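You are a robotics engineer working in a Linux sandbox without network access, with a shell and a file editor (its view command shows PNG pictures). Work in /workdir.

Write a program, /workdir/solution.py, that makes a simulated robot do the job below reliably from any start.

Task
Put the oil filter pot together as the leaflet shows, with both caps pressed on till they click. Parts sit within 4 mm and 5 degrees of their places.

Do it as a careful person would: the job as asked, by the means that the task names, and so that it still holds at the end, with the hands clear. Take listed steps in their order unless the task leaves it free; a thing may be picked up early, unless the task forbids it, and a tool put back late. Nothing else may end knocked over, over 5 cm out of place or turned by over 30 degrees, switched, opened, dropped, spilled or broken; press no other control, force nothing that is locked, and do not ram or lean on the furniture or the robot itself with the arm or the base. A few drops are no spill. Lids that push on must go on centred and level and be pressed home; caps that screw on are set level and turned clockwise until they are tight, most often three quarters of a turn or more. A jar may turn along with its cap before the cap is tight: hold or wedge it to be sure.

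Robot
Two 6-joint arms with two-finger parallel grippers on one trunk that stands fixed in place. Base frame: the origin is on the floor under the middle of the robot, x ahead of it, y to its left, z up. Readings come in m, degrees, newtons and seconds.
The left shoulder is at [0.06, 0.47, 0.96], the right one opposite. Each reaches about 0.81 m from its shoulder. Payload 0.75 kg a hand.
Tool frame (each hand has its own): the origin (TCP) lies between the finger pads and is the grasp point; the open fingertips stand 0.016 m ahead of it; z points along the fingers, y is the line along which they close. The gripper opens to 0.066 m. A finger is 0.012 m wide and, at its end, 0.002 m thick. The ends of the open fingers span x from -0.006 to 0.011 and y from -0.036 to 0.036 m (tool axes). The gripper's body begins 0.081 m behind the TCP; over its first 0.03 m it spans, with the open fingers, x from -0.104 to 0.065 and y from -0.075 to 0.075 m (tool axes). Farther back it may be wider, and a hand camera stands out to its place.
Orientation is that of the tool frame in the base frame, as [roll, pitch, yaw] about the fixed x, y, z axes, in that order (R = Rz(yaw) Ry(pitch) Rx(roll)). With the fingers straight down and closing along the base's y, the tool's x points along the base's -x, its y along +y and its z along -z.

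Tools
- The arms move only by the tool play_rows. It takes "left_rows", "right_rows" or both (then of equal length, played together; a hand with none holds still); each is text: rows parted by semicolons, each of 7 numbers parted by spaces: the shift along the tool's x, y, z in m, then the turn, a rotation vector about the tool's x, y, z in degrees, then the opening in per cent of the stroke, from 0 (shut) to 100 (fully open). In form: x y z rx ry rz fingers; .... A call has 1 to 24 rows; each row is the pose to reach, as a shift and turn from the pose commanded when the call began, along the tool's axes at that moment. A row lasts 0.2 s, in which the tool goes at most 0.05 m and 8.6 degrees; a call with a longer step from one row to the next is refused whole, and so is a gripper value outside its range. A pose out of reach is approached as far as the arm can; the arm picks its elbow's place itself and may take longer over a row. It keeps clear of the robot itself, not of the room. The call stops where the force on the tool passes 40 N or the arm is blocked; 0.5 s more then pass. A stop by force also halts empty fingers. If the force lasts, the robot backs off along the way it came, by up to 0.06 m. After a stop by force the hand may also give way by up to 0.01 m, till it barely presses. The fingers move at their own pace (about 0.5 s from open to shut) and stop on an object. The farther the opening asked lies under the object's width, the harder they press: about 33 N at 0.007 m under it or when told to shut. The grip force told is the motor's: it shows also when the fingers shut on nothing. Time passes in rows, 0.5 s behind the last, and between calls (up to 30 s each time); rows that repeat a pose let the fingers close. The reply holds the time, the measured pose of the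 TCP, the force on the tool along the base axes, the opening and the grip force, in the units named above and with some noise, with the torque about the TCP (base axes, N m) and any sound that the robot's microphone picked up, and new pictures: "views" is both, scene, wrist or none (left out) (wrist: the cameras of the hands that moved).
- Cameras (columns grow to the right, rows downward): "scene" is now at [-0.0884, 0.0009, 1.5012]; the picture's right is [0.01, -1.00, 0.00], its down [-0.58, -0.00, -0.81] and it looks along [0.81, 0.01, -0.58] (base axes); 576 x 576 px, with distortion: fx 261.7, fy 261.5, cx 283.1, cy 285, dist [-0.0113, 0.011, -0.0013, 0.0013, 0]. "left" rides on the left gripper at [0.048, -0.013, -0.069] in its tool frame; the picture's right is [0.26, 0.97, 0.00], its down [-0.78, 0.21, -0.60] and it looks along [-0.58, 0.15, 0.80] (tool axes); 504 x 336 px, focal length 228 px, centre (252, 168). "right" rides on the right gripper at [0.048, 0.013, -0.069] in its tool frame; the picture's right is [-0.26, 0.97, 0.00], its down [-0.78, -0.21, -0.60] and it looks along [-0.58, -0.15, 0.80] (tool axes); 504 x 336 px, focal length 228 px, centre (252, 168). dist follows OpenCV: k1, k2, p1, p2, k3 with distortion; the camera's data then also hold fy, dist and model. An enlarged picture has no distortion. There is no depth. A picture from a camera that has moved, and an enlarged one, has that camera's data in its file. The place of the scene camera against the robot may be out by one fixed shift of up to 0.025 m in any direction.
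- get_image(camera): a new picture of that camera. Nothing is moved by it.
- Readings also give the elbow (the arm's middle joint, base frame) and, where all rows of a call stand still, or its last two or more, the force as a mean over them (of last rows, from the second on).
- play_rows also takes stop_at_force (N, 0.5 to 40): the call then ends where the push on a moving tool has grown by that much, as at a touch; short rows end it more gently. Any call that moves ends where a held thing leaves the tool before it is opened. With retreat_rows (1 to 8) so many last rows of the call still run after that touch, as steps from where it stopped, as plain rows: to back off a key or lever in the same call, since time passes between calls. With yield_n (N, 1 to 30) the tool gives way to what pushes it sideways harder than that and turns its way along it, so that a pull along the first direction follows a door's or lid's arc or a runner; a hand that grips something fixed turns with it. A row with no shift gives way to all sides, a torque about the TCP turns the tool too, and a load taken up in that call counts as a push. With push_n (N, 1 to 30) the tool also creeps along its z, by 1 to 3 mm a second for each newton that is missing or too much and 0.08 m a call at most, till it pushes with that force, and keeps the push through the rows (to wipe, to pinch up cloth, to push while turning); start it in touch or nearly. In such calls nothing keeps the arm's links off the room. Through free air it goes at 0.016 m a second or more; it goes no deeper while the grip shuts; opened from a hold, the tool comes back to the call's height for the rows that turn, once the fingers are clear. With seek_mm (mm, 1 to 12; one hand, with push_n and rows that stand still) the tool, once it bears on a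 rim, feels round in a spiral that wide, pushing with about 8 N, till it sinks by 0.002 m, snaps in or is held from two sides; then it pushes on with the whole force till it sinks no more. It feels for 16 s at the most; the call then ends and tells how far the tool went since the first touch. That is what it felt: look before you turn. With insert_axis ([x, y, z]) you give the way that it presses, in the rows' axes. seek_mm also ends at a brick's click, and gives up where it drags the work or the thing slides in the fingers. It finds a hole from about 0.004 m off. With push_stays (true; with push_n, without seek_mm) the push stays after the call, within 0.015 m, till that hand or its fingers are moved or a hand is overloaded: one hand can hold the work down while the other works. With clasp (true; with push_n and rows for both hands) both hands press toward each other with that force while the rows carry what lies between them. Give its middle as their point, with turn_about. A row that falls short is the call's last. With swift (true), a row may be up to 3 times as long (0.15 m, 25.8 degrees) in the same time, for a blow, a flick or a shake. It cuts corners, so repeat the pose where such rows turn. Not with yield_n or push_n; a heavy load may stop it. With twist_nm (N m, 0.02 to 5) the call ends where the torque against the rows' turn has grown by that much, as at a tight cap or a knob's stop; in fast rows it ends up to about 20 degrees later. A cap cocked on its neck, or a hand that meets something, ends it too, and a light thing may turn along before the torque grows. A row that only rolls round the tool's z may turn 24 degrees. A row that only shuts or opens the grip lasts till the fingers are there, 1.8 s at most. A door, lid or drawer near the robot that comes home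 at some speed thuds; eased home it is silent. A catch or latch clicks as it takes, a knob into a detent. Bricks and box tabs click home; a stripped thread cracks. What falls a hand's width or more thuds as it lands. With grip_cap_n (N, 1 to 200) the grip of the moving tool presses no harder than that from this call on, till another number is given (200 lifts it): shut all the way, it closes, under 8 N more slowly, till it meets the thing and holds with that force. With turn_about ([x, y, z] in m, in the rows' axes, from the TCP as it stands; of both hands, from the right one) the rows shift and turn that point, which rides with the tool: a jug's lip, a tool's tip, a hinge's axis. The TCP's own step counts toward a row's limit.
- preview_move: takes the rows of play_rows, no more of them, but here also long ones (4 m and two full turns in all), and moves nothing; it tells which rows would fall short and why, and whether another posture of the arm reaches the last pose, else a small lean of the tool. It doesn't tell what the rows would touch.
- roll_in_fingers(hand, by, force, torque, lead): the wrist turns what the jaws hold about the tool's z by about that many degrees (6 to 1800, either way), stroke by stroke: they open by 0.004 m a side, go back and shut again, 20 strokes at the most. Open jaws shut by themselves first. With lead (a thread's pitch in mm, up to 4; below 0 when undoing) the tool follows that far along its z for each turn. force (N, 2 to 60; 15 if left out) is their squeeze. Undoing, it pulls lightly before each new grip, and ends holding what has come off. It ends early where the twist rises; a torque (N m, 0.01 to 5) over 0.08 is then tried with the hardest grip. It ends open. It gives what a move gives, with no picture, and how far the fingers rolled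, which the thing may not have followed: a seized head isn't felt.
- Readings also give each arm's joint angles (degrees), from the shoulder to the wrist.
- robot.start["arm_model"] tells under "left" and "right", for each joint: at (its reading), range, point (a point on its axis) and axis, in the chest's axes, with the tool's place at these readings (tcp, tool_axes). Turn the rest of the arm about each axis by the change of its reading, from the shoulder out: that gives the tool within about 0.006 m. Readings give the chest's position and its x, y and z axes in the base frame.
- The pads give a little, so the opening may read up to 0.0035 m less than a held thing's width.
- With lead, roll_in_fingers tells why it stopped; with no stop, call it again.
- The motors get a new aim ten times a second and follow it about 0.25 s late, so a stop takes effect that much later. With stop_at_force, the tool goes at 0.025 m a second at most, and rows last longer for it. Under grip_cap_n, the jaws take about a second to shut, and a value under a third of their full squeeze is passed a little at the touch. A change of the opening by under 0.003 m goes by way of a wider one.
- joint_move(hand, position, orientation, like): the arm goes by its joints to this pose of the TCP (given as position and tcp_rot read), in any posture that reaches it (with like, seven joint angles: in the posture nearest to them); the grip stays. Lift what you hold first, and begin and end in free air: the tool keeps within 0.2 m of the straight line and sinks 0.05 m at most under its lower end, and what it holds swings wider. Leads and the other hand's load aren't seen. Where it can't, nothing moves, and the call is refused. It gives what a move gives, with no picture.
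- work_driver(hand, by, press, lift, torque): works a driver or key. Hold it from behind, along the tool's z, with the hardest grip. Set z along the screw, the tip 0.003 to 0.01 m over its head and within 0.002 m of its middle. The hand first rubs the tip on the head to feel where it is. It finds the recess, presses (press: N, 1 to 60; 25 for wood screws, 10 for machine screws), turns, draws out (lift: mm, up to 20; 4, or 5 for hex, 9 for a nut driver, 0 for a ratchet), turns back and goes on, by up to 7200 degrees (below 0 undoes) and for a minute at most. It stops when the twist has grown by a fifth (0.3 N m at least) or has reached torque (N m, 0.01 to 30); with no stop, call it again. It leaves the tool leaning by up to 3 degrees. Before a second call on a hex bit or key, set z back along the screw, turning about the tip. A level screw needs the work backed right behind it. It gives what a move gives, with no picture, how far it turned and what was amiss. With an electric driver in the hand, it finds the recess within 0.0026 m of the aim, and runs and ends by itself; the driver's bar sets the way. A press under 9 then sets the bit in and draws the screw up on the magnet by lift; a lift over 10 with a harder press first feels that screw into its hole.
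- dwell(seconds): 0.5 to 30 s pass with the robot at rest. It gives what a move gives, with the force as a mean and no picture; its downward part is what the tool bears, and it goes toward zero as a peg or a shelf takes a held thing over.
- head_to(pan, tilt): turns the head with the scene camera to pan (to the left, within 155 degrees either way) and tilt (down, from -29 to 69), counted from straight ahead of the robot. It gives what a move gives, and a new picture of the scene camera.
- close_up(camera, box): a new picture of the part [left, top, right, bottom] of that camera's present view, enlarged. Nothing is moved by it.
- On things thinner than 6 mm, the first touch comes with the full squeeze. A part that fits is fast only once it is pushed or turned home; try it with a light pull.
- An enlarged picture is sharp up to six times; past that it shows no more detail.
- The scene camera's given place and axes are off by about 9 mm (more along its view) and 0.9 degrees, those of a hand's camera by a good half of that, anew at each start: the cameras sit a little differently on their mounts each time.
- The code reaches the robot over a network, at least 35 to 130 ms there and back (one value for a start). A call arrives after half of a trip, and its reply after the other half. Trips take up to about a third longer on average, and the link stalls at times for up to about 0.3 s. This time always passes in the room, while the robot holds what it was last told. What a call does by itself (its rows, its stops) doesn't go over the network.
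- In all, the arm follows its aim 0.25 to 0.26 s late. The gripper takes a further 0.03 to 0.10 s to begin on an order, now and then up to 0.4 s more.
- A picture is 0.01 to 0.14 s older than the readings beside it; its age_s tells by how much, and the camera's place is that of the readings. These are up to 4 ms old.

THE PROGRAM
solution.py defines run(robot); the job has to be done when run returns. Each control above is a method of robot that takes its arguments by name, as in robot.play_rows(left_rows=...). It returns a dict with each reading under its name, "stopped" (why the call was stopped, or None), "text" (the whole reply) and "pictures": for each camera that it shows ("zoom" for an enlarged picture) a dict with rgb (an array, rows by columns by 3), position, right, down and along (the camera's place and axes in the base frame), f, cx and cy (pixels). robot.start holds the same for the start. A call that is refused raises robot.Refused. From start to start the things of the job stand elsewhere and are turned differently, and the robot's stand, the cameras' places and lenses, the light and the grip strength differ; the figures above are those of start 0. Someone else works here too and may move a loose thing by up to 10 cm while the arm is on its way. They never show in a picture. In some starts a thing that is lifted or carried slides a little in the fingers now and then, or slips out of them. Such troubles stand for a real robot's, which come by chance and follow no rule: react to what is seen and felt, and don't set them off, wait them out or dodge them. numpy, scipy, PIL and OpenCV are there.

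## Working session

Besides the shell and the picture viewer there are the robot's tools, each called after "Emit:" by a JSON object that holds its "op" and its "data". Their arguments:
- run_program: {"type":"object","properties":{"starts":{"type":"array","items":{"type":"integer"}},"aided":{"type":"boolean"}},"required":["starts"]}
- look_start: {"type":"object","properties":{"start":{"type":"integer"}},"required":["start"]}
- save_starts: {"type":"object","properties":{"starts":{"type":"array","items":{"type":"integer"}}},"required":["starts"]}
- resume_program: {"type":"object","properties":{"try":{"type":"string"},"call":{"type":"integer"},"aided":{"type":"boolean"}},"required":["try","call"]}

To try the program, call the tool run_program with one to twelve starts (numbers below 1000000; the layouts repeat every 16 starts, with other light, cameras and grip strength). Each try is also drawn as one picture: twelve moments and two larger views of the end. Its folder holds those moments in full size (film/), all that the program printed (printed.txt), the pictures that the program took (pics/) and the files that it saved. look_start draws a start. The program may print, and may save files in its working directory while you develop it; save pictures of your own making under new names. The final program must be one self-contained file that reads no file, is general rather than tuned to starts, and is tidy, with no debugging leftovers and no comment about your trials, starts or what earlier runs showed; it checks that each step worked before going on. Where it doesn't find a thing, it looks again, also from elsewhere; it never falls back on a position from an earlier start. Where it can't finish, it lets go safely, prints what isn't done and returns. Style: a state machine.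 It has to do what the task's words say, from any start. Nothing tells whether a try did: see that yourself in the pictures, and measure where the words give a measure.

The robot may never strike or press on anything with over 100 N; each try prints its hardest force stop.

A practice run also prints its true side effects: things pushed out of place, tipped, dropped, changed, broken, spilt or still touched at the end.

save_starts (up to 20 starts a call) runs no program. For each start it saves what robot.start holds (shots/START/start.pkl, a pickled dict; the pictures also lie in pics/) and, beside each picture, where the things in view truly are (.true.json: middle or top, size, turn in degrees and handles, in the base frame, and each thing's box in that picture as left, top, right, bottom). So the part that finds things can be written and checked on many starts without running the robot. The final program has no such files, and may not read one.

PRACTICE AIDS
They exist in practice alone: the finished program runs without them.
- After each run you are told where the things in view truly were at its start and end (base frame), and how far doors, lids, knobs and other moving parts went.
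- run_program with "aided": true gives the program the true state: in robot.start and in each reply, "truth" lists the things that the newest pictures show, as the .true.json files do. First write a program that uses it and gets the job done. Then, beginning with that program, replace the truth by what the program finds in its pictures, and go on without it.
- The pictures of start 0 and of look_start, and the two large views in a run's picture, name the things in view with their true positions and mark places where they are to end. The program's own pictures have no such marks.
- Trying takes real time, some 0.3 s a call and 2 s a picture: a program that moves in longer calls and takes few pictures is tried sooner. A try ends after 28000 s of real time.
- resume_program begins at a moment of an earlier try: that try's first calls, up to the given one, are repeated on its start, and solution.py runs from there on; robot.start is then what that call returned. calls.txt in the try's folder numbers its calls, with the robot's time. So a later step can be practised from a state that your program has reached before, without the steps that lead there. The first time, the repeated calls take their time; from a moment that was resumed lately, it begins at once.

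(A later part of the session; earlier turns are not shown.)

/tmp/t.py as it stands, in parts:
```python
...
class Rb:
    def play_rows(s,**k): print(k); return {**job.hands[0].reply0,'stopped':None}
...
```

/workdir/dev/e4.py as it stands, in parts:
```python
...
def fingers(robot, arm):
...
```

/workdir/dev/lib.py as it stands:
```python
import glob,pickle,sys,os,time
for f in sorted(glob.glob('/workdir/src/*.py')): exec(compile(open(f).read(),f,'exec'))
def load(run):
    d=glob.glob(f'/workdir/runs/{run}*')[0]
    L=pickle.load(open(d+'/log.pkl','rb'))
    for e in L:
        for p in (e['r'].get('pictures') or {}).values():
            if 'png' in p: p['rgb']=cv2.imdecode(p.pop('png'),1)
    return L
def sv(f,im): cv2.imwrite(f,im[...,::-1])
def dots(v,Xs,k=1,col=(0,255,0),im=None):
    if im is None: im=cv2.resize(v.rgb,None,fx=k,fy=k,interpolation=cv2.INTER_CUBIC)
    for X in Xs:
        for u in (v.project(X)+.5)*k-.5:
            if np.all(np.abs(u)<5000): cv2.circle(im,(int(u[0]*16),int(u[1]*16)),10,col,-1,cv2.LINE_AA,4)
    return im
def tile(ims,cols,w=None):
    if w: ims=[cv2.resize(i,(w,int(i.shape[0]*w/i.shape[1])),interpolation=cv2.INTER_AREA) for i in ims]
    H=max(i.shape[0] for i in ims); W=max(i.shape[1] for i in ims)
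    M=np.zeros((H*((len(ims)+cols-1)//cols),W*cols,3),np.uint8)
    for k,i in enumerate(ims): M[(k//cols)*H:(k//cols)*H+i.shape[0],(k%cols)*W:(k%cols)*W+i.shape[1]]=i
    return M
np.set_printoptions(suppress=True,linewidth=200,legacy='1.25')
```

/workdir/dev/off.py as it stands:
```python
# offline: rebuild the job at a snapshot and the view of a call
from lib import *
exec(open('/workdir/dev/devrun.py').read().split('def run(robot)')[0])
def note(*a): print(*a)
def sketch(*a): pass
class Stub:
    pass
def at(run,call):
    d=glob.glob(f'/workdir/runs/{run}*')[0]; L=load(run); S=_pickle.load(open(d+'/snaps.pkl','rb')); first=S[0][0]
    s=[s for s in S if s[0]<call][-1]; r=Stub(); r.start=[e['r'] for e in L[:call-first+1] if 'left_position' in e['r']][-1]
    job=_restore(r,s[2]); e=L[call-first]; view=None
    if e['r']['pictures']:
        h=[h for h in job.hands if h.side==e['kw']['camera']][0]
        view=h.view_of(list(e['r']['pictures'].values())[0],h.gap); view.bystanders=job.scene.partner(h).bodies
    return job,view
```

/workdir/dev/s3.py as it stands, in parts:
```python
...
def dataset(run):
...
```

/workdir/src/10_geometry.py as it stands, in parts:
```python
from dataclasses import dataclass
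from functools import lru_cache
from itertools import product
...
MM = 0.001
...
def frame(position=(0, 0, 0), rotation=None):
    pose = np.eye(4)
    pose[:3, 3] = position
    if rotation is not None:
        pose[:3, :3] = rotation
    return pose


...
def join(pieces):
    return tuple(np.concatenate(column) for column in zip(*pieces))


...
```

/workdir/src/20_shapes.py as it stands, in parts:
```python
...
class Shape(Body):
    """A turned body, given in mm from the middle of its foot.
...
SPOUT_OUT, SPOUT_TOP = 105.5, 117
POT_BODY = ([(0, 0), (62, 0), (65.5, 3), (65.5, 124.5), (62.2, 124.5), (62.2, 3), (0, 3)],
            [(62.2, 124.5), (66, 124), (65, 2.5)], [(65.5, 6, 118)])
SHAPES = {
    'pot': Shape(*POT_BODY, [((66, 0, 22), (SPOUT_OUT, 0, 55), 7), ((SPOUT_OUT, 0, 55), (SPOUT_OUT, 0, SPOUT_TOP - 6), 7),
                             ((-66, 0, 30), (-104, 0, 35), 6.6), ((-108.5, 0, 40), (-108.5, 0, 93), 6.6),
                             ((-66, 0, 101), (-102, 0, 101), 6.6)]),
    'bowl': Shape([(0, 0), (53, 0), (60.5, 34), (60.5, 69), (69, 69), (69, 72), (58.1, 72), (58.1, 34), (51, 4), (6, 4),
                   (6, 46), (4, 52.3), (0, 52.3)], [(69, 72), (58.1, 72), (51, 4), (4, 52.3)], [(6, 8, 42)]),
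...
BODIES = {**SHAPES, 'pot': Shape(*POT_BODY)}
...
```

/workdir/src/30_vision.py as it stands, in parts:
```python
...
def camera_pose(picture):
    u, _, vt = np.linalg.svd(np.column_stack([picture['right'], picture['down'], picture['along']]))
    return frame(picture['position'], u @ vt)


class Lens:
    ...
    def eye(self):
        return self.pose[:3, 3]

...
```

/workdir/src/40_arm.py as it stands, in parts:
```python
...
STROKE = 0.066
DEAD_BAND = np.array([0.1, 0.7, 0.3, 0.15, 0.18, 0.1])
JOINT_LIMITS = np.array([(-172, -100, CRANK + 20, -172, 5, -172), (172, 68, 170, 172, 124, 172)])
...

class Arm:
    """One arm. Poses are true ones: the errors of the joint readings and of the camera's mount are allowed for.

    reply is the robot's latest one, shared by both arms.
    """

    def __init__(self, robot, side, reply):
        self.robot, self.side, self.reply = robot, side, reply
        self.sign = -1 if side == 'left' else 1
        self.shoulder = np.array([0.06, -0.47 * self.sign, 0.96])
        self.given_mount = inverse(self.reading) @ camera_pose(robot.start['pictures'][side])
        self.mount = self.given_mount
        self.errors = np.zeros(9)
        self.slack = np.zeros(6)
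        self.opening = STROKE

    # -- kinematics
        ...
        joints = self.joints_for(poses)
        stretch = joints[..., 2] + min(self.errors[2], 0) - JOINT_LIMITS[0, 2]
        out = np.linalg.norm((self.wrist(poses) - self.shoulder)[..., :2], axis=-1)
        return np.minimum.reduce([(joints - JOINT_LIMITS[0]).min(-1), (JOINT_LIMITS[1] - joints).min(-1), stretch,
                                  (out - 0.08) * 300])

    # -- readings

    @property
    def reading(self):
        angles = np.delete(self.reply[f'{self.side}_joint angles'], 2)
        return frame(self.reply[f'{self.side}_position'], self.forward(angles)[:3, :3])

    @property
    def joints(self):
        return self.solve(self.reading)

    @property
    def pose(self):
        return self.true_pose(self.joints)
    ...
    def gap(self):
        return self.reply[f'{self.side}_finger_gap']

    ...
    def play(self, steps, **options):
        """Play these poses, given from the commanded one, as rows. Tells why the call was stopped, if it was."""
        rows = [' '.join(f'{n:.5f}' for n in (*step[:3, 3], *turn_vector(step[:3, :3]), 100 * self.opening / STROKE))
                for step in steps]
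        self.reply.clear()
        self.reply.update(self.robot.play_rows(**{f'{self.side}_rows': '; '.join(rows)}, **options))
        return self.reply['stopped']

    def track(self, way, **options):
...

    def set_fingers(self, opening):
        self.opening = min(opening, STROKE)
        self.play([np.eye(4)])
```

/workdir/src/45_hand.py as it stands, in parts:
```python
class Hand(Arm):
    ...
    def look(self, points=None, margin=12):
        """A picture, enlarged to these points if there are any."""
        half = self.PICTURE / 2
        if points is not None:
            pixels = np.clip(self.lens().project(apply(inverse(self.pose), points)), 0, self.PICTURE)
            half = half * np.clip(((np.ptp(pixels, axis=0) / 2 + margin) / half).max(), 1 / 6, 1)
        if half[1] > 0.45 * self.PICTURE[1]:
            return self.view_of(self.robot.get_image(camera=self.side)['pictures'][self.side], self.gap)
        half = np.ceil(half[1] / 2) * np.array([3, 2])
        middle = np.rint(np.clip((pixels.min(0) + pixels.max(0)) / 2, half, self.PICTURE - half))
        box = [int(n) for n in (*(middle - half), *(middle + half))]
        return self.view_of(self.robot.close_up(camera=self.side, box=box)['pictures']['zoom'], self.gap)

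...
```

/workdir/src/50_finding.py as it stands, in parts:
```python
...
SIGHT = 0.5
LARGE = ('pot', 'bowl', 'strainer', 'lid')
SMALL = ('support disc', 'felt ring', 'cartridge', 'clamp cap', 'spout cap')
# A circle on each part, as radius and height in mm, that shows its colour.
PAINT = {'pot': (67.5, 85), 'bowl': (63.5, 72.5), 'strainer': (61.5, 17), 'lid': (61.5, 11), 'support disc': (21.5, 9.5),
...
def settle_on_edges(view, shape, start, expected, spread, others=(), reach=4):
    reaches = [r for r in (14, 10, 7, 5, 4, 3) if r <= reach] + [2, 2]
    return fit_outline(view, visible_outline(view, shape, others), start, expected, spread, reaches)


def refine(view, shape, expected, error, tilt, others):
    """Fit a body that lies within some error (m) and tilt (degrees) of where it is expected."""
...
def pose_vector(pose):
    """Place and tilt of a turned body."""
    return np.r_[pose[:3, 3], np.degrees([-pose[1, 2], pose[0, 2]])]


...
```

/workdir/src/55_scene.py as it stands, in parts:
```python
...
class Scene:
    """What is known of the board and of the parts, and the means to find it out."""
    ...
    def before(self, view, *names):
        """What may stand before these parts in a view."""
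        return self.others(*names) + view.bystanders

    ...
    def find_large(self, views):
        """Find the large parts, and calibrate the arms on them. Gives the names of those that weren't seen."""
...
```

View /tmp/a.png

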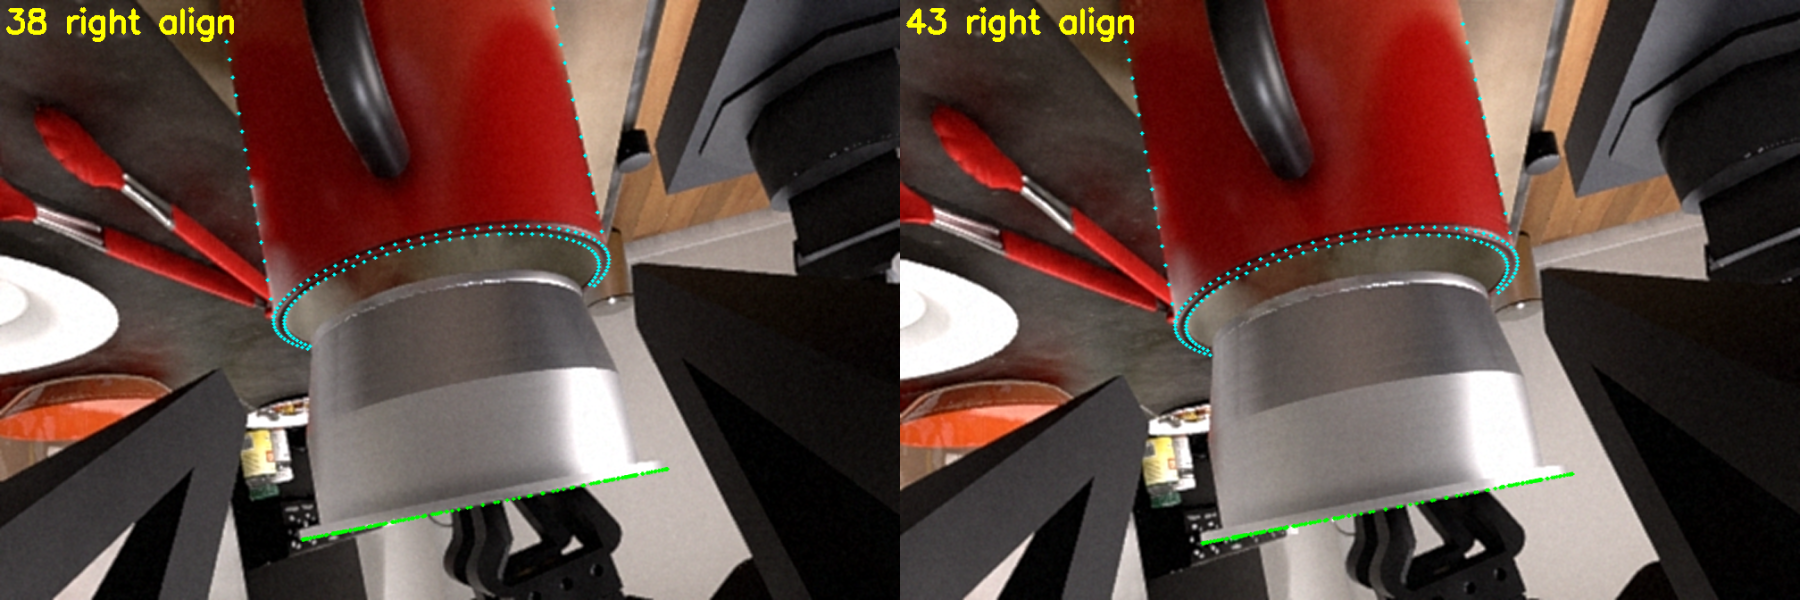

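```bash
cd /workdir/dev && cat > v2.py <<'E'
from off import *
from s3 import dataset
prof=lambda r,f:[(0, 0), (f, 0), (r, 34), (r, 69), (69, 69), (69, 72), (58.1, 72), (58.1, 34), (51, 4), (6, 4),(6, 46), (4, 52.3), (0, 52.3)]
R0=[(69, 72), (58.1, 72), (51, 4), (4, 52.3)]
variants={(r,f,z):Shape(prof(r,f),R0+[(f,0),(r,z)],[(6,8,42),(r,36,66)]) for r,f,z in ((60.5,53,34),(59.8,52,34),(59.8,52,32),(59.8,51,33),(59.3,52,33),(59.8,53,30))}
pots={(a,b,z):Shape(POT_BODY[0],[(a,124.5),(b,z),(65,2.5)],POT_BODY[2]) for a,b,z in ((62.2,66,124),(63,66,123.5),(63.6,66.3,123),(64,66.3,123),(63.6,66.8,123),(62.8,66.5,123))}
for call in (38,43):
    job,view=at('013',call); p=job.plan
    pose=p.hand.pose@p.in_hand
    others=job.scene.before(view,'bowl')
    for k,s in variants.items(): print(call,k,(lambda f:(round(f.support,2),round(f.seen,2),((pose_vector(f.pose)-pose_vector(pose))*[1e3,1e3,1e3,1,1]).round(1)))(refine(view,s,pose,.008,5,others)))
    pot=job.scene.poses['pot']
    for k,s in pots.items(): print('  pot',k,(lambda f:(round(f.support,2),round(f.seen,2),((pose_vector(f.pose)-pose_vector(pot))*[1e3,1e3,1e3,1,1]).round(1)))(refine(view,s,pot,.008,1.5,job.scene.before(view,'pot','bowl')+[(SHAPES['bowl'],pose)])))
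res={}
for run in ('008_start0','008_start9','008_start13'):
    A,V,T=dataset(run); S=Scene(list(A.values())); S.find_large(V)
    for name,vs in (('pot',pots),('bowl',{'old':BODIES['bowl'],**variants})):
        pose=S.poses[name]
        for v in V:
            if np.linalg.norm(pose[:3,3]-v.eye)<.5 and settle_on_edges(v,BODIES[name],pose,pose,[.02]*3+[6,6,1],[],4).seen>.6:
                for k,s in vs.items():
                    f=settle_on_edges(v,s,pose,pose,[.02]*3+[6,6,1],[],4); res.setdefault((name,k),[]).append((f.support,np.linalg.norm(f.pose[:3,3]-pose[:3,3])*1e3,(f.pose[2,3]-pose[2,3])*1e3))
for k,v in res.items(): print(k,len(v),np.mean(v,0).round(2))
E
python3 v2.py
```

```text
38 (60.5, 53, 34) (0.66, 0.87, array([ 1.7,  7. ,  3. , -0.4,  0.3]))
38 (59.8, 52, 34) (0.67, 0.87, array([ 2.2,  6.4,  3. , -0.4,  0.3]))
38 (59.8, 52, 32) (0.57, 0.88, array([ 2.4, -2.2,  2.8, -0.4,  0.4]))
38 (59.8, 51, 33) (0.58, 0.88, array([ 1.9, -3.3,  2.8, -0.4,  0.4]))
38 (59.3, 52, 33) (0.69, 0.86, array([ 1.2, 10. ,  3.1, -0.4,  0.4]))
38 (59.8, 53, 30) (0.59, 0.88, array([ 2.9, -1.1,  2.8, -0.4,  0.4]))
  pot (62.2, 66, 124) (0.6, 0.56, array([ 1.1, -0.9,  1.5,  0.1,  0.4]))
  pot (63, 66, 123.5) (0.63, 0.64, array([ 1.5, -1.7, -0.2, -1. , -0.1]))
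  pot (63.6, 66.3, 123) (0.65, 0.63, array([ 1.5, -2.5, -1.2, -1.9, -0.1]))
  pot (64, 66.3, 123) (0.69, 0.63, array([ 1.5, -2.3, -1.2, -1.9, -0.2]))
  pot (63.6, 66.8, 123) (0.62, 0.64, array([ 1.3, -1.5, -0.1, -1.1,  0. ]))
  pot (62.8, 66.5, 123) (0.69, 0.63, array([ 1.5, -0.9,  1.1, -0. , -0. ]))
43 (60.5, 53, 34) (0.65, 0.87, array([-0.3,  7.8,  4. , -0. ,  0.3]))
43 (59.8, 52, 34) (0.69, 0.87, array([ 2.5,  7. ,  4. , -0. ,  0.3]))
43 (59.8, 52, 32) (0.6, 0.88, array([ 2.6, -2.4,  3.9, -0. ,  0.3]))
43 (59.8, 51, 33) (0.59, 0.88, array([ 2.1, -3.4,  3.9, -0. ,  0.3]))
43 (59.3, 52, 33) (0.61, 0.87, array([ 3.1, -2.4,  3.9,  0. ,  0.3]))
43 (59.8, 53, 30) (0.61, 0.88, array([ 3. , -1.3,  3.9,  0. ,  0.3]))
  pot (62.2, 66, 124) (0.62, 0.55, array([ 1.9, -1.5, -1.4, -1.3, -0.5]))
  pot (63, 66, 123.5) (0.64, 0.64, array([ 1.7, -2.1, -0.7, -1.3, -0.2]))
  pot (63.6, 66.3, 123) (0.63, 0.63, array([ 1.6, -2.1,  0.1, -1.1, -0.1]))
  pot (64, 66.3, 123) (0.7, 0.63, array([ 1.7, -2. , -0.2, -1.3, -0.3]))
  pot (63.6, 66.8, 123) (0.63, 0.64, array([ 1.5, -1.4,  0.2, -0.8, -0. ]))
  pot (62.8, 66.5, 123) (0.71, 0.63, array([ 1.6, -1.2,  1.3,  0. , -0.1]))
('pot', (62.2, 66, 124)) 12 [ 0.66  1.69 -0.29]
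('pot', (63, 66, 123.5)) 12 [ 0.69  1.77 -0.84]
('pot', (63.6, 66.3, 123)) 12 [ 0.68  2.   -1.29]
('pot', (64, 66.3, 123)) 12 [ 0.66  2.16 -1.5 ]
('pot', (63.6, 66.8, 123)) 12 [ 0.68  2.2  -1.47]
('pot', (62.8, 66.5, 123)) 12 [ 0.67  1.63 -0.43]
('bowl', 'old') 9 [ 0.83  1.68 -0.33]
('bowl', (60.5, 53, 34)) 9 [ 0.77  1.67 -0.14]
('bowl', (59.8, 52, 34)) 9 [ 0.76  1.75 -0.  ]
('bowl', (59.8, 52, 32)) 9 [ 0.76  1.73 -0.08]
('bowl', (59.8, 51, 33)) 9 [ 0.75  1.69 -0.15]
('bowl', (59.3, 52, 33)) 9 [ 0.76  1.73 -0.01]
('bowl', (59.8, 53, 30)) 9 [ 0.76  1.67 -0.14]
```

```bash
cd /workdir && cp -r src /workdir/src_ctx4_backup && python3 - <<'E'
import re
def sub(f,a,b,n=1):
    s=open(f).read(); assert a in s,(f,a); open(f,'w').write(s.replace(a,b) if n==0 else s.replace(a,b,n))
f='src/20_shapes.py'
sub(f,"[(62.2, 124.5), (66, 124), (65, 2.5)]","[(62.8, 124.5), (66.5, 123), (65, 2.5)]")
sub(f,"[(69, 72), (58.1, 72), (51, 4), (4, 52.3)]","[(69, 72), (58.1, 72), (51, 4), (4, 52.3), (53, 0)]")
f='src/10_geometry.py'
sub(f,"from dataclasses import dataclass\nfrom functools","from collections import Counter\nfrom copy import copy\nfrom dataclasses import dataclass\nfrom enum import Enum, auto\nfrom functools")
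f='src/40_arm.py'
sub(f,"DEAD_BAND = np.array([0.1, 0.7, 0.3, 0.15, 0.18, 0.1])","DEAD_BAND = np.array([0.08, 0.65, 0.25, 0.05, 0.12, 0.05])")
sub(f,'''class Arm:
    """One arm. Poses are true ones: the errors of the joint readings and of the camera's mount are allowed for.

    reply is the robot's latest one, shared by both arms.
    """

    def __init__(self, robot, side, reply):
        self.robot, self.side, self.reply = robot, side, reply
''','''class Trouble(Exception):
    """The job can't go on."""


class Dropped(Exception):
    """A hand has lost what it held."""


class Link:
    """The robot with its latest readings, the sounds that it has heard, and the gap of each hand that holds a thing."""

    def __init__(self, robot):
        self.robot, self.readings = robot, robot.start
        self.sounds, self.holds = [], {}

    def call(self, control, **arguments):
        try:
            reply = getattr(self.robot, control)(**arguments)
        except self.robot.Refused as refusal:
            raise Trouble(f'the robot refused a call: {refusal}') from refusal
        self.sounds += str(reply.get('heard', '')).split(', ')
        return reply

    def play(self, **arguments):
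        self.readings = self.call('play_rows', **arguments)
        if any(self.readings[f'{side}_finger_gap'] < gap / 2 for side, gap in self.holds.items()):
            self.holds.clear()
            raise Dropped
        return self.readings['stopped']

    @property
    def clicked(self):
        """Whether a cap has clicked on, and has not popped off since."""
        return [sound for sound in ['pop', *self.sounds] if sound in ('snap', 'click', 'pop')][-1] != 'pop'


class Arm:
    """One arm. Poses are true ones: the errors of the joint readings and of the camera's mount are allowed for."""

    def __init__(self, link, side):
        self.link, self.side = link, side
''')
sub(f,"camera_pose(robot.start['pictures'][side])","camera_pose(link.readings['pictures'][side])")
sub(f,"self.reply[f'{self.side}_joint angles']","self.link.readings[f'{self.side}_joint angles']")
sub(f,"self.reply[f'{self.side}_position']","self.link.readings[f'{self.side}_position']")
sub(f,"self.reply[f'{self.side}_finger_gap']","self.link.readings[f'{self.side}_finger_gap']")
sub(f,'''    @property
    def force(self):
        return np.array(self.reply[f'{self.side}_ft_force'])
''','''    @property
    def holding(self):
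        return self.side in self.link.holds
''')
sub(f,'''        self.reply.clear()
        self.reply.update(self.robot.play_rows(**{f'{self.side}_rows': '; '.join(rows)}, **options))
        return self.reply['stopped']
''','''        return self.link.play(**{f'{self.side}_rows': '; '.join(rows)}, **options)
''')
sub(f,'''                break
        return self.reply['stopped']''','''                break
        return self.link.readings['stopped']''')
sub(f,'''    def set_fingers(self, opening):
        self.opening = min(opening, STROKE)
        self.play([np.eye(4)])
''','''    def open(self, opening=STROKE):
        self.link.holds.pop(self.side, None)
        self.opening = opening
        self.play([np.eye(4)])

    def grip(self, width):
        """Shut the fingers. Tells whether they hold something of about this width."""
        self.opening = 0
        self.play([np.eye(4)])
        if max(width - 5 * MM, width / 4) < self.gap < width + 4 * MM:
            self.link.holds[self.side] = self.gap
        return self.holding
''')
f='src/45_hand.py'
sub(f,"self.robot.get_image(camera=self.side)","self.link.call('get_image', camera=self.side)")
sub(f,"self.robot.close_up(camera=self.side, box=box)","self.link.call('close_up', camera=self.side, box=box)")
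E
cat > src/25_leaflet.py <<'E'


# ---------------------------------------------------------------- the leaflet: what goes where, in which order

@dataclass(frozen=True)
class Seat:
    """The part that takes another, and how much play that one has on it. Heights are those of its foot above the pot's
    foot, in mm: when it is home, when it first could touch, and the highest from which it may slide home by itself."""
    host: str
    play: float
    home: float
    entry: float
    release: float = None
    out: float = 0


SEATS = {
    'bowl': Seat('pot', 8, 55.5, 124.5),
    'support disc': Seat('bowl', 3.5, 59.5, 107.8, 100),
    'felt ring': Seat('bowl', 3.5, 68.5, 107.8, 100),
    'cartridge': Seat('bowl', 3.5, 78.5, 107.8, 100),
    'clamp cap': Seat('bowl', 3.2, 97, 107.8),
    'strainer': Seat('bowl', 5, 114, 127.5),
    'lid': Seat('strainer', 1.8, 123.4, 130.5),
    'spout cap': Seat('spout', 2, 102, SPOUT_TOP, out=SPOUT_OUT),
}
LARGE = ('pot', 'bowl', 'strainer', 'lid')
SMALL = ('support disc', 'felt ring', 'cartridge', 'clamp cap', 'spout cap')
CAPS = ('clamp cap', 'spout cap')
# How far above its entry a part is brought in, in mm.
HEADROOM = 20


def home_height(name):
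    return SEATS[name].home if name in SEATS else 0


def seat_pose(pot, name, height=None):
    return pot @ frame(np.array([SEATS[name].out, 0, SEATS[name].home if height is None else height]) * MM)
E
python3 - <<'E'
def sub(f,a,b):
    s=open(f).read(); assert a in s,(f,a); open(f,'w').write(s.replace(a,b,1))
f='/workdir/src/50_finding.py'
sub(f,"LARGE = ('pot', 'bowl', 'strainer', 'lid')\nSMALL = ('support disc', 'felt ring', 'cartridge', 'clamp cap', 'spout cap')\n","")
E
cat /workdir/runs/015_start11/notes.txt | sed -n 1,400p | cut -c1-170 | tail -130
```

```text
183 travel right 1 3
184 travel left 2 -22
186 == align 339s cpu 18
187    left strainer sup 0.11 seen 0.86 [ 1.  -1.6  0.6 -1.2 -0.7]
187    left bowl sup 0.00 seen 0.00 [-4.2  2.7 -0.4  0.8  1.3]
188    right strainer sup 0.19 seen 1.00 [-19.   -4.1  -4.8  -1.8   2.2]
188    right bowl sup 0.95 seen 0.37 [-0.6  2.7  3.4  0.5 -0.3]
188 align [ 1.2 -5.1  3.8] 1.8
197    left strainer sup 0.12 seen 0.87 [ 2.4  0.3 -0.8  0.6 -1.8]
197    left bowl sup 0.46 seen 0.05 [-0.9  1.7 -0.5 -0.5 -0.2]
198    right strainer sup 0.17 seen 1.00 [-1.3 -2.5 -5.1 -1.3 -0.2]
198    right bowl sup 0.94 seen 0.27 [-0.3  1.2  2.   0.2 -0.2]
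198 align [ 0.1 -0.2  8.7] 1.3
206 == insert 383s cpu 21
207 off [ 2.5  0.  -5.5]
208 inserted stopped in row 4 (left hand): the force on the tool changed by as much as was asked; the commanded pose now lies on the row's line, as far along as the tool 
208 == release 387s cpu 21
213 == choose 395s cpu 21
213 PLAN lid right True 6.7
213 == approach 396s cpu 22
213 travel right 1 16
215 seen [(0.76, 0.47, array([ 0.8, -0.8, -0.2,  0.5,  2.6]))]
215 refined 0.76 [ 0.8 -0.8 -0.2  0.5  2.6]
215 == grasp 403s cpu 23
218 down None [ 0.1 -0.6  2.5] [-0.2 -0.6  1.2]
219 gap 0.0289 [-0.1 -0.8  1.9]
220 lifted 0.0289 None
220 == carry 421s cpu 23
220 observer 107 0.21 [ 0.18 -0.14 -0.07]
220 travel left 1 21
221 travel right 2 0
222 == align 444s cpu 24
223    right lid sup 0.63 seen 0.47 [ 1.7 -0.1  0.  -0.7  0.8]
223    right strainer sup 0.00 seen 0.00 [0. 0. 0. 0. 0.]
224    left lid sup 0.74 seen 0.82 [-1.9 -4.  -3.6  1.4 -1.1]
224    left strainer sup 0.89 seen 0.08 [-0.9 -2.3 10.7 -0.8 -0.2]
224 align [-1.4 -7.6  0.5] 2.5
226    right lid sup 0.65 seen 0.51 [ 2.4  2.5 -0.5 -0.2  0.5]
226    right strainer sup 0.00 seen 0.00 [0. 0. 0. 0. 0.]
227    left lid sup 0.73 seen 0.82 [-3.4 -3.5 -3.7  1.7 -1.5]
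227    left strainer sup 0.24 seen 0.39 [-4.7  3.9 -2.4 -0.3 -0.2]
227 align [-3.4 -2.   0. ] 0.4
228 == insert 464s cpu 27
229 off [ 0.2 -0.3  0.3]
230 inserted None 130.2 118.4 [4.5 7.4 3.4] None [-0.9 -1.6 11.4]
230 == release 475s cpu 27
235 == choose 484s cpu 27
235 PLAN spout cap left True 7.7
235 == approach 486s cpu 28
235 travel left 1 10
237 seen [(0.52, 1.0, array([-7.3,  2.7, -0.8,  0.7,  2. ]))]
237 refined 0.45 [-5.5  3.3 -1.5 -1.   1.4]
237 == grasp 496s cpu 29
241 down None [ 0.6 -0.7 -0.8] [-1.  -0.4  1.4]
242 gap 0.0218 [ 0.6  0.  -1. ]
243 lifted 0.0218 None
243 == carry 510s cpu 29
243 observer 22 0.22 [ 0.07  0.18 -0.09]
243 travel left 3 -16
245 == align 538s cpu 31
246    left spout cap sup 0.73 seen 0.66 [ 0.8  2.2  0.1 -1.  -1.6]
246    left spout sup 0.00 seen 0.00 [0. 0. 0. 0. 0.]
247    right spout cap sup 0.53 seen 0.96 [-3.6 -6.1  2.5 -0.4 -0.7]
247    right spout sup 0.00 seen 0.00 [0. 0. 0. 0. 0.]
247 align [-1.5 -0.8 -8.1] 0.9
249    left spout cap sup 0.71 seen 0.66 [ 0.1 -0.1  0.1  0.1  0.2]
249    left spout sup 0.00 seen 0.00 [0. 0. 0. 0. 0.]
250    right spout cap sup 0.57 seen 0.79 [-2.5 -3.9  1.   0.6  0.3]
250    right spout sup 0.00 seen 0.00 [0. 0. 0. 0. 0.]
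250 align [ 0.5  0.5 -0.2] 0.2
250 == insert 549s cpu 33
251 off [-0.  -0.5 -0.7]
252 inserted stopped in row 4 (left hand): the force on the tool changed by as much as was asked; the commanded pose now lies on the row's line, as far along as the tool 
252 == press 557s cpu 33
252 time_s: 405.8
left_position: [0.401, 0.2265, 1.046]
left_tcp_rot: [-173.1, 50.1, 59.0]
left_ft_force: [-2.4, -0.5, -0.1]
left_ft_torque: [-0.06, -0.05, 0.08]
left_finger_gap: 0.0218
left_finger_force: 33.1
left_joint angles: [15.9, 20.5, 0.0, 78.5, 46.1, 102.2, -107.0]
left_elbow: [0.2151, 0.4258, 1.2201]
right_position: [0.393, 0.1036, 1.1309]
right_tcp_rot: [-179.3, 55.9, -119.0]
right_ft_force: [-1.4, -1.9, -2.2]
right_ft_torque: [0.06, -0.1, -0.02]
right_finger_gap: 0.0659
right_finger_force: 0.2
right_joint angles: [59.8, 30.3, 0.0, 49.3, 0.4, 44.5, -1.0]
right_elbow: [0.1618, -0.2949, 1.1891]
left joints allow a turn about the tool's z of: [60.0, -280.0]
chest position: [0.0, -0.0, 0.9599]
chest axes: [[1.0, 0.0, 0.0], [0.0, 1.0, 0.0], [0.0, 0.0, 1.0]]
head pan, tilt: [12.3, 50.2]
stopped in row 4 (left hand): the force on the tool changed by as much as was asked; the commanded pose now lies on the row's line, as far along as the tool got ['stopped
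253 press 116.9 [-2.5  0.9 -0.3] 0.0218 [-1.9  0.6 14.9]
254 press 116.6 [-2.9  1.9  2.4] 0.0218 [-1.7  0.6 14.6]
256 press 116.6 [0.2 1.3 6. ] 0.0218 [-1.5  0.4 14.6]
257 press 116.6 [2.8 1.2 9.4] 0.0218 [-0.9  0.2 14.5]
259 press 116.4 [ 1.8  0.6 10.7] 0.0218 [-0.4 -0.3 14.4]
260 press 115.4 [ 2.7  0.  12.7] 0.0218 [-0.7 -1.1 13.3]
262 press 115.1 [ 2.6  0.1 13.3] 0.0218 [-0.8 -1.6 13. ]
263 press 114.5 [ 1.4  1.1 14.2] 0.0218 [-1.2 -2.1 12.4]
264 time_s: 415.7
left_position: [0.4004, 0.2242, 1.0436]
left_tcp_rot: [-174.4, 50.9, 57.6]
left_ft_force: [1.4, 1.1, 14.2]
left_ft_torque: [0.0, 0.12, 0.0]
left_finger_gap: 0.0218
left_finger_force: 32.4
left_joint angles: [16.0, 20.6, 0.0, 79.1, 46.7, 101.6, -108.3]
left_elbow: [0.215, 0.425, 1.2201]
right_position: [0.3931, 0.1035, 1.1313]
right_tcp_rot: [-179.3, 55.9, -119.1]
right_ft_force: [-1.5, -3.2, -1.1]
right_ft_torque: [0.06, -0.08, 0.01]
right_finger_gap: 0.0659
right_finger_force: 0.2
right_joint angles: [59.8, 30.3, 0.0, 49.2, 0.4, 44.7, -1.0]
right_elbow: [0.1618, -0.2949, 1.1891]
left joints allow a turn about the tool's z of: [60.0, -280.0]
chest position: [-0.0002, -0.0001, 0.9599]
chest axes: [[1.0, 0.0, 0.0002], [0.0, 1.0, 0.0001], [-0.0002, -0.0001, 1.0]]
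head pan, tilt: [12.3, 50.2] ['stopped', 'text', 'time_s', 'left_position', 'left_tcp_rot', 'left_ft_force', 'left_ft_torque', 'left_finger_gap', 'left_finger_force', 'le
264 == release 608s cpu 34
269 == choose 620s cpu 34
269 == finish 620s cpu 34
269 travel left 1 3
270 travel right 1 3
```

```bash
cd /workdir && cut -c1-200 runs/016_start11/notes.txt; sed -n 1,60p runs/015_start11/notes.txt | cut -c1-170
```

```text
154 == press 0s cpu 1
155 push 8 98.6 [ 4.  -5.5 10.5] [ 0.6  0.  -0. ] []
156 push 12 97.6 [ 5.  -4.6 14.7] [ 0.1 -0.3 -0. ] ['heard: snap']
157 push 16 97.6 [ 4.  -3.3 18.6] [ 0.  -0.2 -0. ] []
158 push 20 97.5 [ 3.1 -3.2 23.2] [-0.1  0.   0. ] []
159 push 25 97.2 [ 1.6 -2.8 28.8] [-0.2  0.1  0. ] []
160 push 30 91.9 [ 1.7 -2.8 34.9] [-0.5  0.6  0. ] []
161 after 92.0 [ 2.4 -2.6 34.3] []
162 opened 91.6 [ 1.3 -2.1 33.3]
168 push 8 83.4 [ 4.1 -4.2  8.5] [-1.3 -0.8  0. ] []
169 after 83.4 [ 2.8 -4.8  7.1] []
170 == release 120s cpu 1
171 opened 103.7 [-3.9  4.6 -2.7] None
175 == choose 126s cpu 1
175 PLAN strainer left True 3.0
175 == approach 128s cpu 3
175 travel right 1 6
176 travel left 3 6
178 seen [(0.92, 0.73, array([ 0.2, -2.4, -3.5, -0.2,  0.4]))]
178 refined 0.92 [ 0.2 -2.4 -3.5 -0.2  0.4]
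178 == grasp 142s cpu 3
184 down None [ 0.1  0.2 -5.4] [  5.  -10.5   0.3]
185 gap 0.0126 [-0.2  0.3 -5.1]
186 lifted 0.0126 None
186 == carry 158s cpu 3
186 observer 2 0.01 [ 0.34  0.05 -0.11]
186 travel right 2 6
187 travel left 3 3
189 == align 178s cpu 4
190    left strainer sup 0.85 seen 0.50 [0.2 0.7 0.6 0.1 0.2]
190    left bowl sup 0.00 seen 0.00 [0. 0. 0. 0. 0.]
191    right strainer sup 0.85 seen 0.84 [-0.9  5.   1.8  0.1  0.1]
191    right bowl sup 0.85 seen 0.67 [ 2.   6.   0.7 -0.   0.2]
191 align [ 2.7 -1.5 -0. ] 150.5
192 slid [-0.3 -0.3  0. ] 137.3
193 slid [-0.4  1.8 -0. ] 134.0
194    left strainer sup 0.86 seen 0.50 [-0.2 -0.1 -0.1  0.   0. ]
194    left bowl sup 0.00 seen 0.00 [0. 0. 0. 0. 0.]
195    right strainer sup 0.77 seen 0.81 [-0.1  4.5  1.2  0.1 -0.1]
195    right bowl sup 0.81 seen 0.53 [-1.7  3.9  1.4 -0.1 -0. ]
195 align [-1.7  1.4  0. ] 134.0
196 nudged [ 0.6 -0.1 -0. ] 133.6
197 nudged [ 0.4 -0.8  0. ] 133.8
198 nudged [ 0.2 -1.   0. ] 135.1
199 nudged [ 1.   0.8 -0. ] 136.4
200 nudged [-1.9  0.1  0. ] 135.5
200 == insert 201s cpu 6
201 inserted False 113.9 109 [ 6.9 -3.3  6.5] None [-1.4  0.2  0. ]
201 == release 207s cpu 6
202 opened 113.9 [-0.4 -0.8 -1.2] None
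206 == choose 216s cpu 6
206 PLAN lid right True 6.7
206 == approach 216s cpu 6
206 travel right 1 6
208 seen []
208 Traceback (most recent call last):
  File "solution.py", line 1715, in run
    state = getattr(job, state)()
  File "solution.py", line 1521, in approach
    fit = refine(view, BODIES[name], fits[0].pose, 0.004, 1.5, scene.before(view, name))
                                     ~~~~^^^
IndexError: list index out of range

98 == choose 0s cpu 1
98 PLAN cartridge left True 2.9
98 == approach 1s cpu 2
98 travel left 2 -7
101 seen [(0.81, 1.0, array([-1.9,  2.7,  0.9,  1.7,  1.6]))]
101 refined 0.8 [-1.9  2.7  1.   1.7  1.6]
101 == grasp 21s cpu 4
104 down None [-0.1  1.   2.3] [ 0.6 -0.2  1.5]
105 gap 0.0518 [0.2 1.4 2. ]
106 lifted 0.0518 None
106 == carry 38s cpu 4
106 observer 46 0.26 [ 0.23  0.1  -0.13]
106 travel right 1 21
107 travel left 3 2
110 == align 72s cpu 5
111    left cartridge sup 0.75 seen 0.83 [-0.  -0.6 -0.4 -0.2  0.8]
111    left bowl sup 0.86 seen 0.45 [ 0.9 -1.3 -1.7 -0.   0.3]
112    right cartridge sup 0.58 seen 0.72 [ 2.1  4.3  1.3 -0.5 -0.3]
112    right bowl sup 0.83 seen 0.77 [1.2 2.7 1.  0.1 0.2]
112 align [-1.8 -0.1 -9.4] 0.3
121    left cartridge sup 0.73 seen 0.83 [-0.2 -0.5  0.  -0.2  0.7]
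121    left bowl sup 0.86 seen 0.44 [ 0.1 -0.1  0.1 -0.1  0. ]
122    right cartridge sup 0.59 seen 0.71 [ 1.1  4.1  2.2 -0.1 -0.8]
122    right bowl sup 0.84 seen 0.75 [-0.   3.8  2.9  0.  -0. ]
122 align [ 1.3 -0.4 -1. ] 0.2
123 == insert 112s cpu 8
124 off [ 1.6 -0.9  1.1]
125 inserted None 85.4 87.50000000000001 [ 4.5 -4.9  1.8] None [ 0.1  0.2 -2.1]
125 == release 120s cpu 8
130 == choose 128s cpu 8
130 PLAN clamp cap left True 1.9
130 == approach 129s cpu 9
130 travel left 3 3
132 seen [(0.89, 1.0, array([ 0.1,  2.9,  0.5,  0.8, -1.1]))]
132 refined 0.89 [ 0.2  2.9  0.5  0.8 -1.2]
132 == grasp 139s cpu 10
136 down None [-0.2  1.   1.1] [ 6.1 -0.9  0.1]
137 gap 0.0329 [0.  2.1 1.3]
138 lifted 0.0329 None
138 == carry 151s cpu 10
138 observer 46 0.27 [ 0.23  0.1  -0.14]
138 travel left 2 4
139 == align 161s cpu 10
140    left clamp cap sup 0.84 seen 0.70 [-0.5  0.9  0.2 -0.3 -0.6]
140    left bowl sup 0.88 seen 0.47 [ 1.7 -2.  -1.8 -0.2  0.4]
141    right clamp cap sup 0.79 seen 0.67 [-0.6  4.4  1.4  0.9 -4.4]
141    right bowl sup 0.84 seen 0.88 [1.2 2.1 1.2 0.1 0.2]
141 align [  2.4   2.9 -14.4] 3.4
150    left clamp cap sup 0.90 seen 0.70 [-0.5  0.3  1.6 -0.3  1. ]
150    left bowl sup 0.90 seen 0.47 [-0.3 -0.1 -0.2  0.  -0.2]
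151    right clamp cap sup 0.71 seen 0.59 [-4.4  1.7  5.4 -1.9 -1.2]
151    right bowl sup 0.87 seen 0.79 [-0.4  4.   2.7  0.2 -0.4]
151 align [ 1.4 -1.1 -1.8] 0.8
152 == insert 215s cpu 14
153 off [ 0.8 -1.6 -2.4]
154 inserted None 98.6 91.5 [ 6.  -7.1  6.2] None [-0.7 -0.1  7.2]
154 == press 235s cpu 14
154 time_s: 276.1
left_position: [0.4095, 0.1169, 1.0441]
left_tcp_rot: [177.0, -1.1, 96.4]
```

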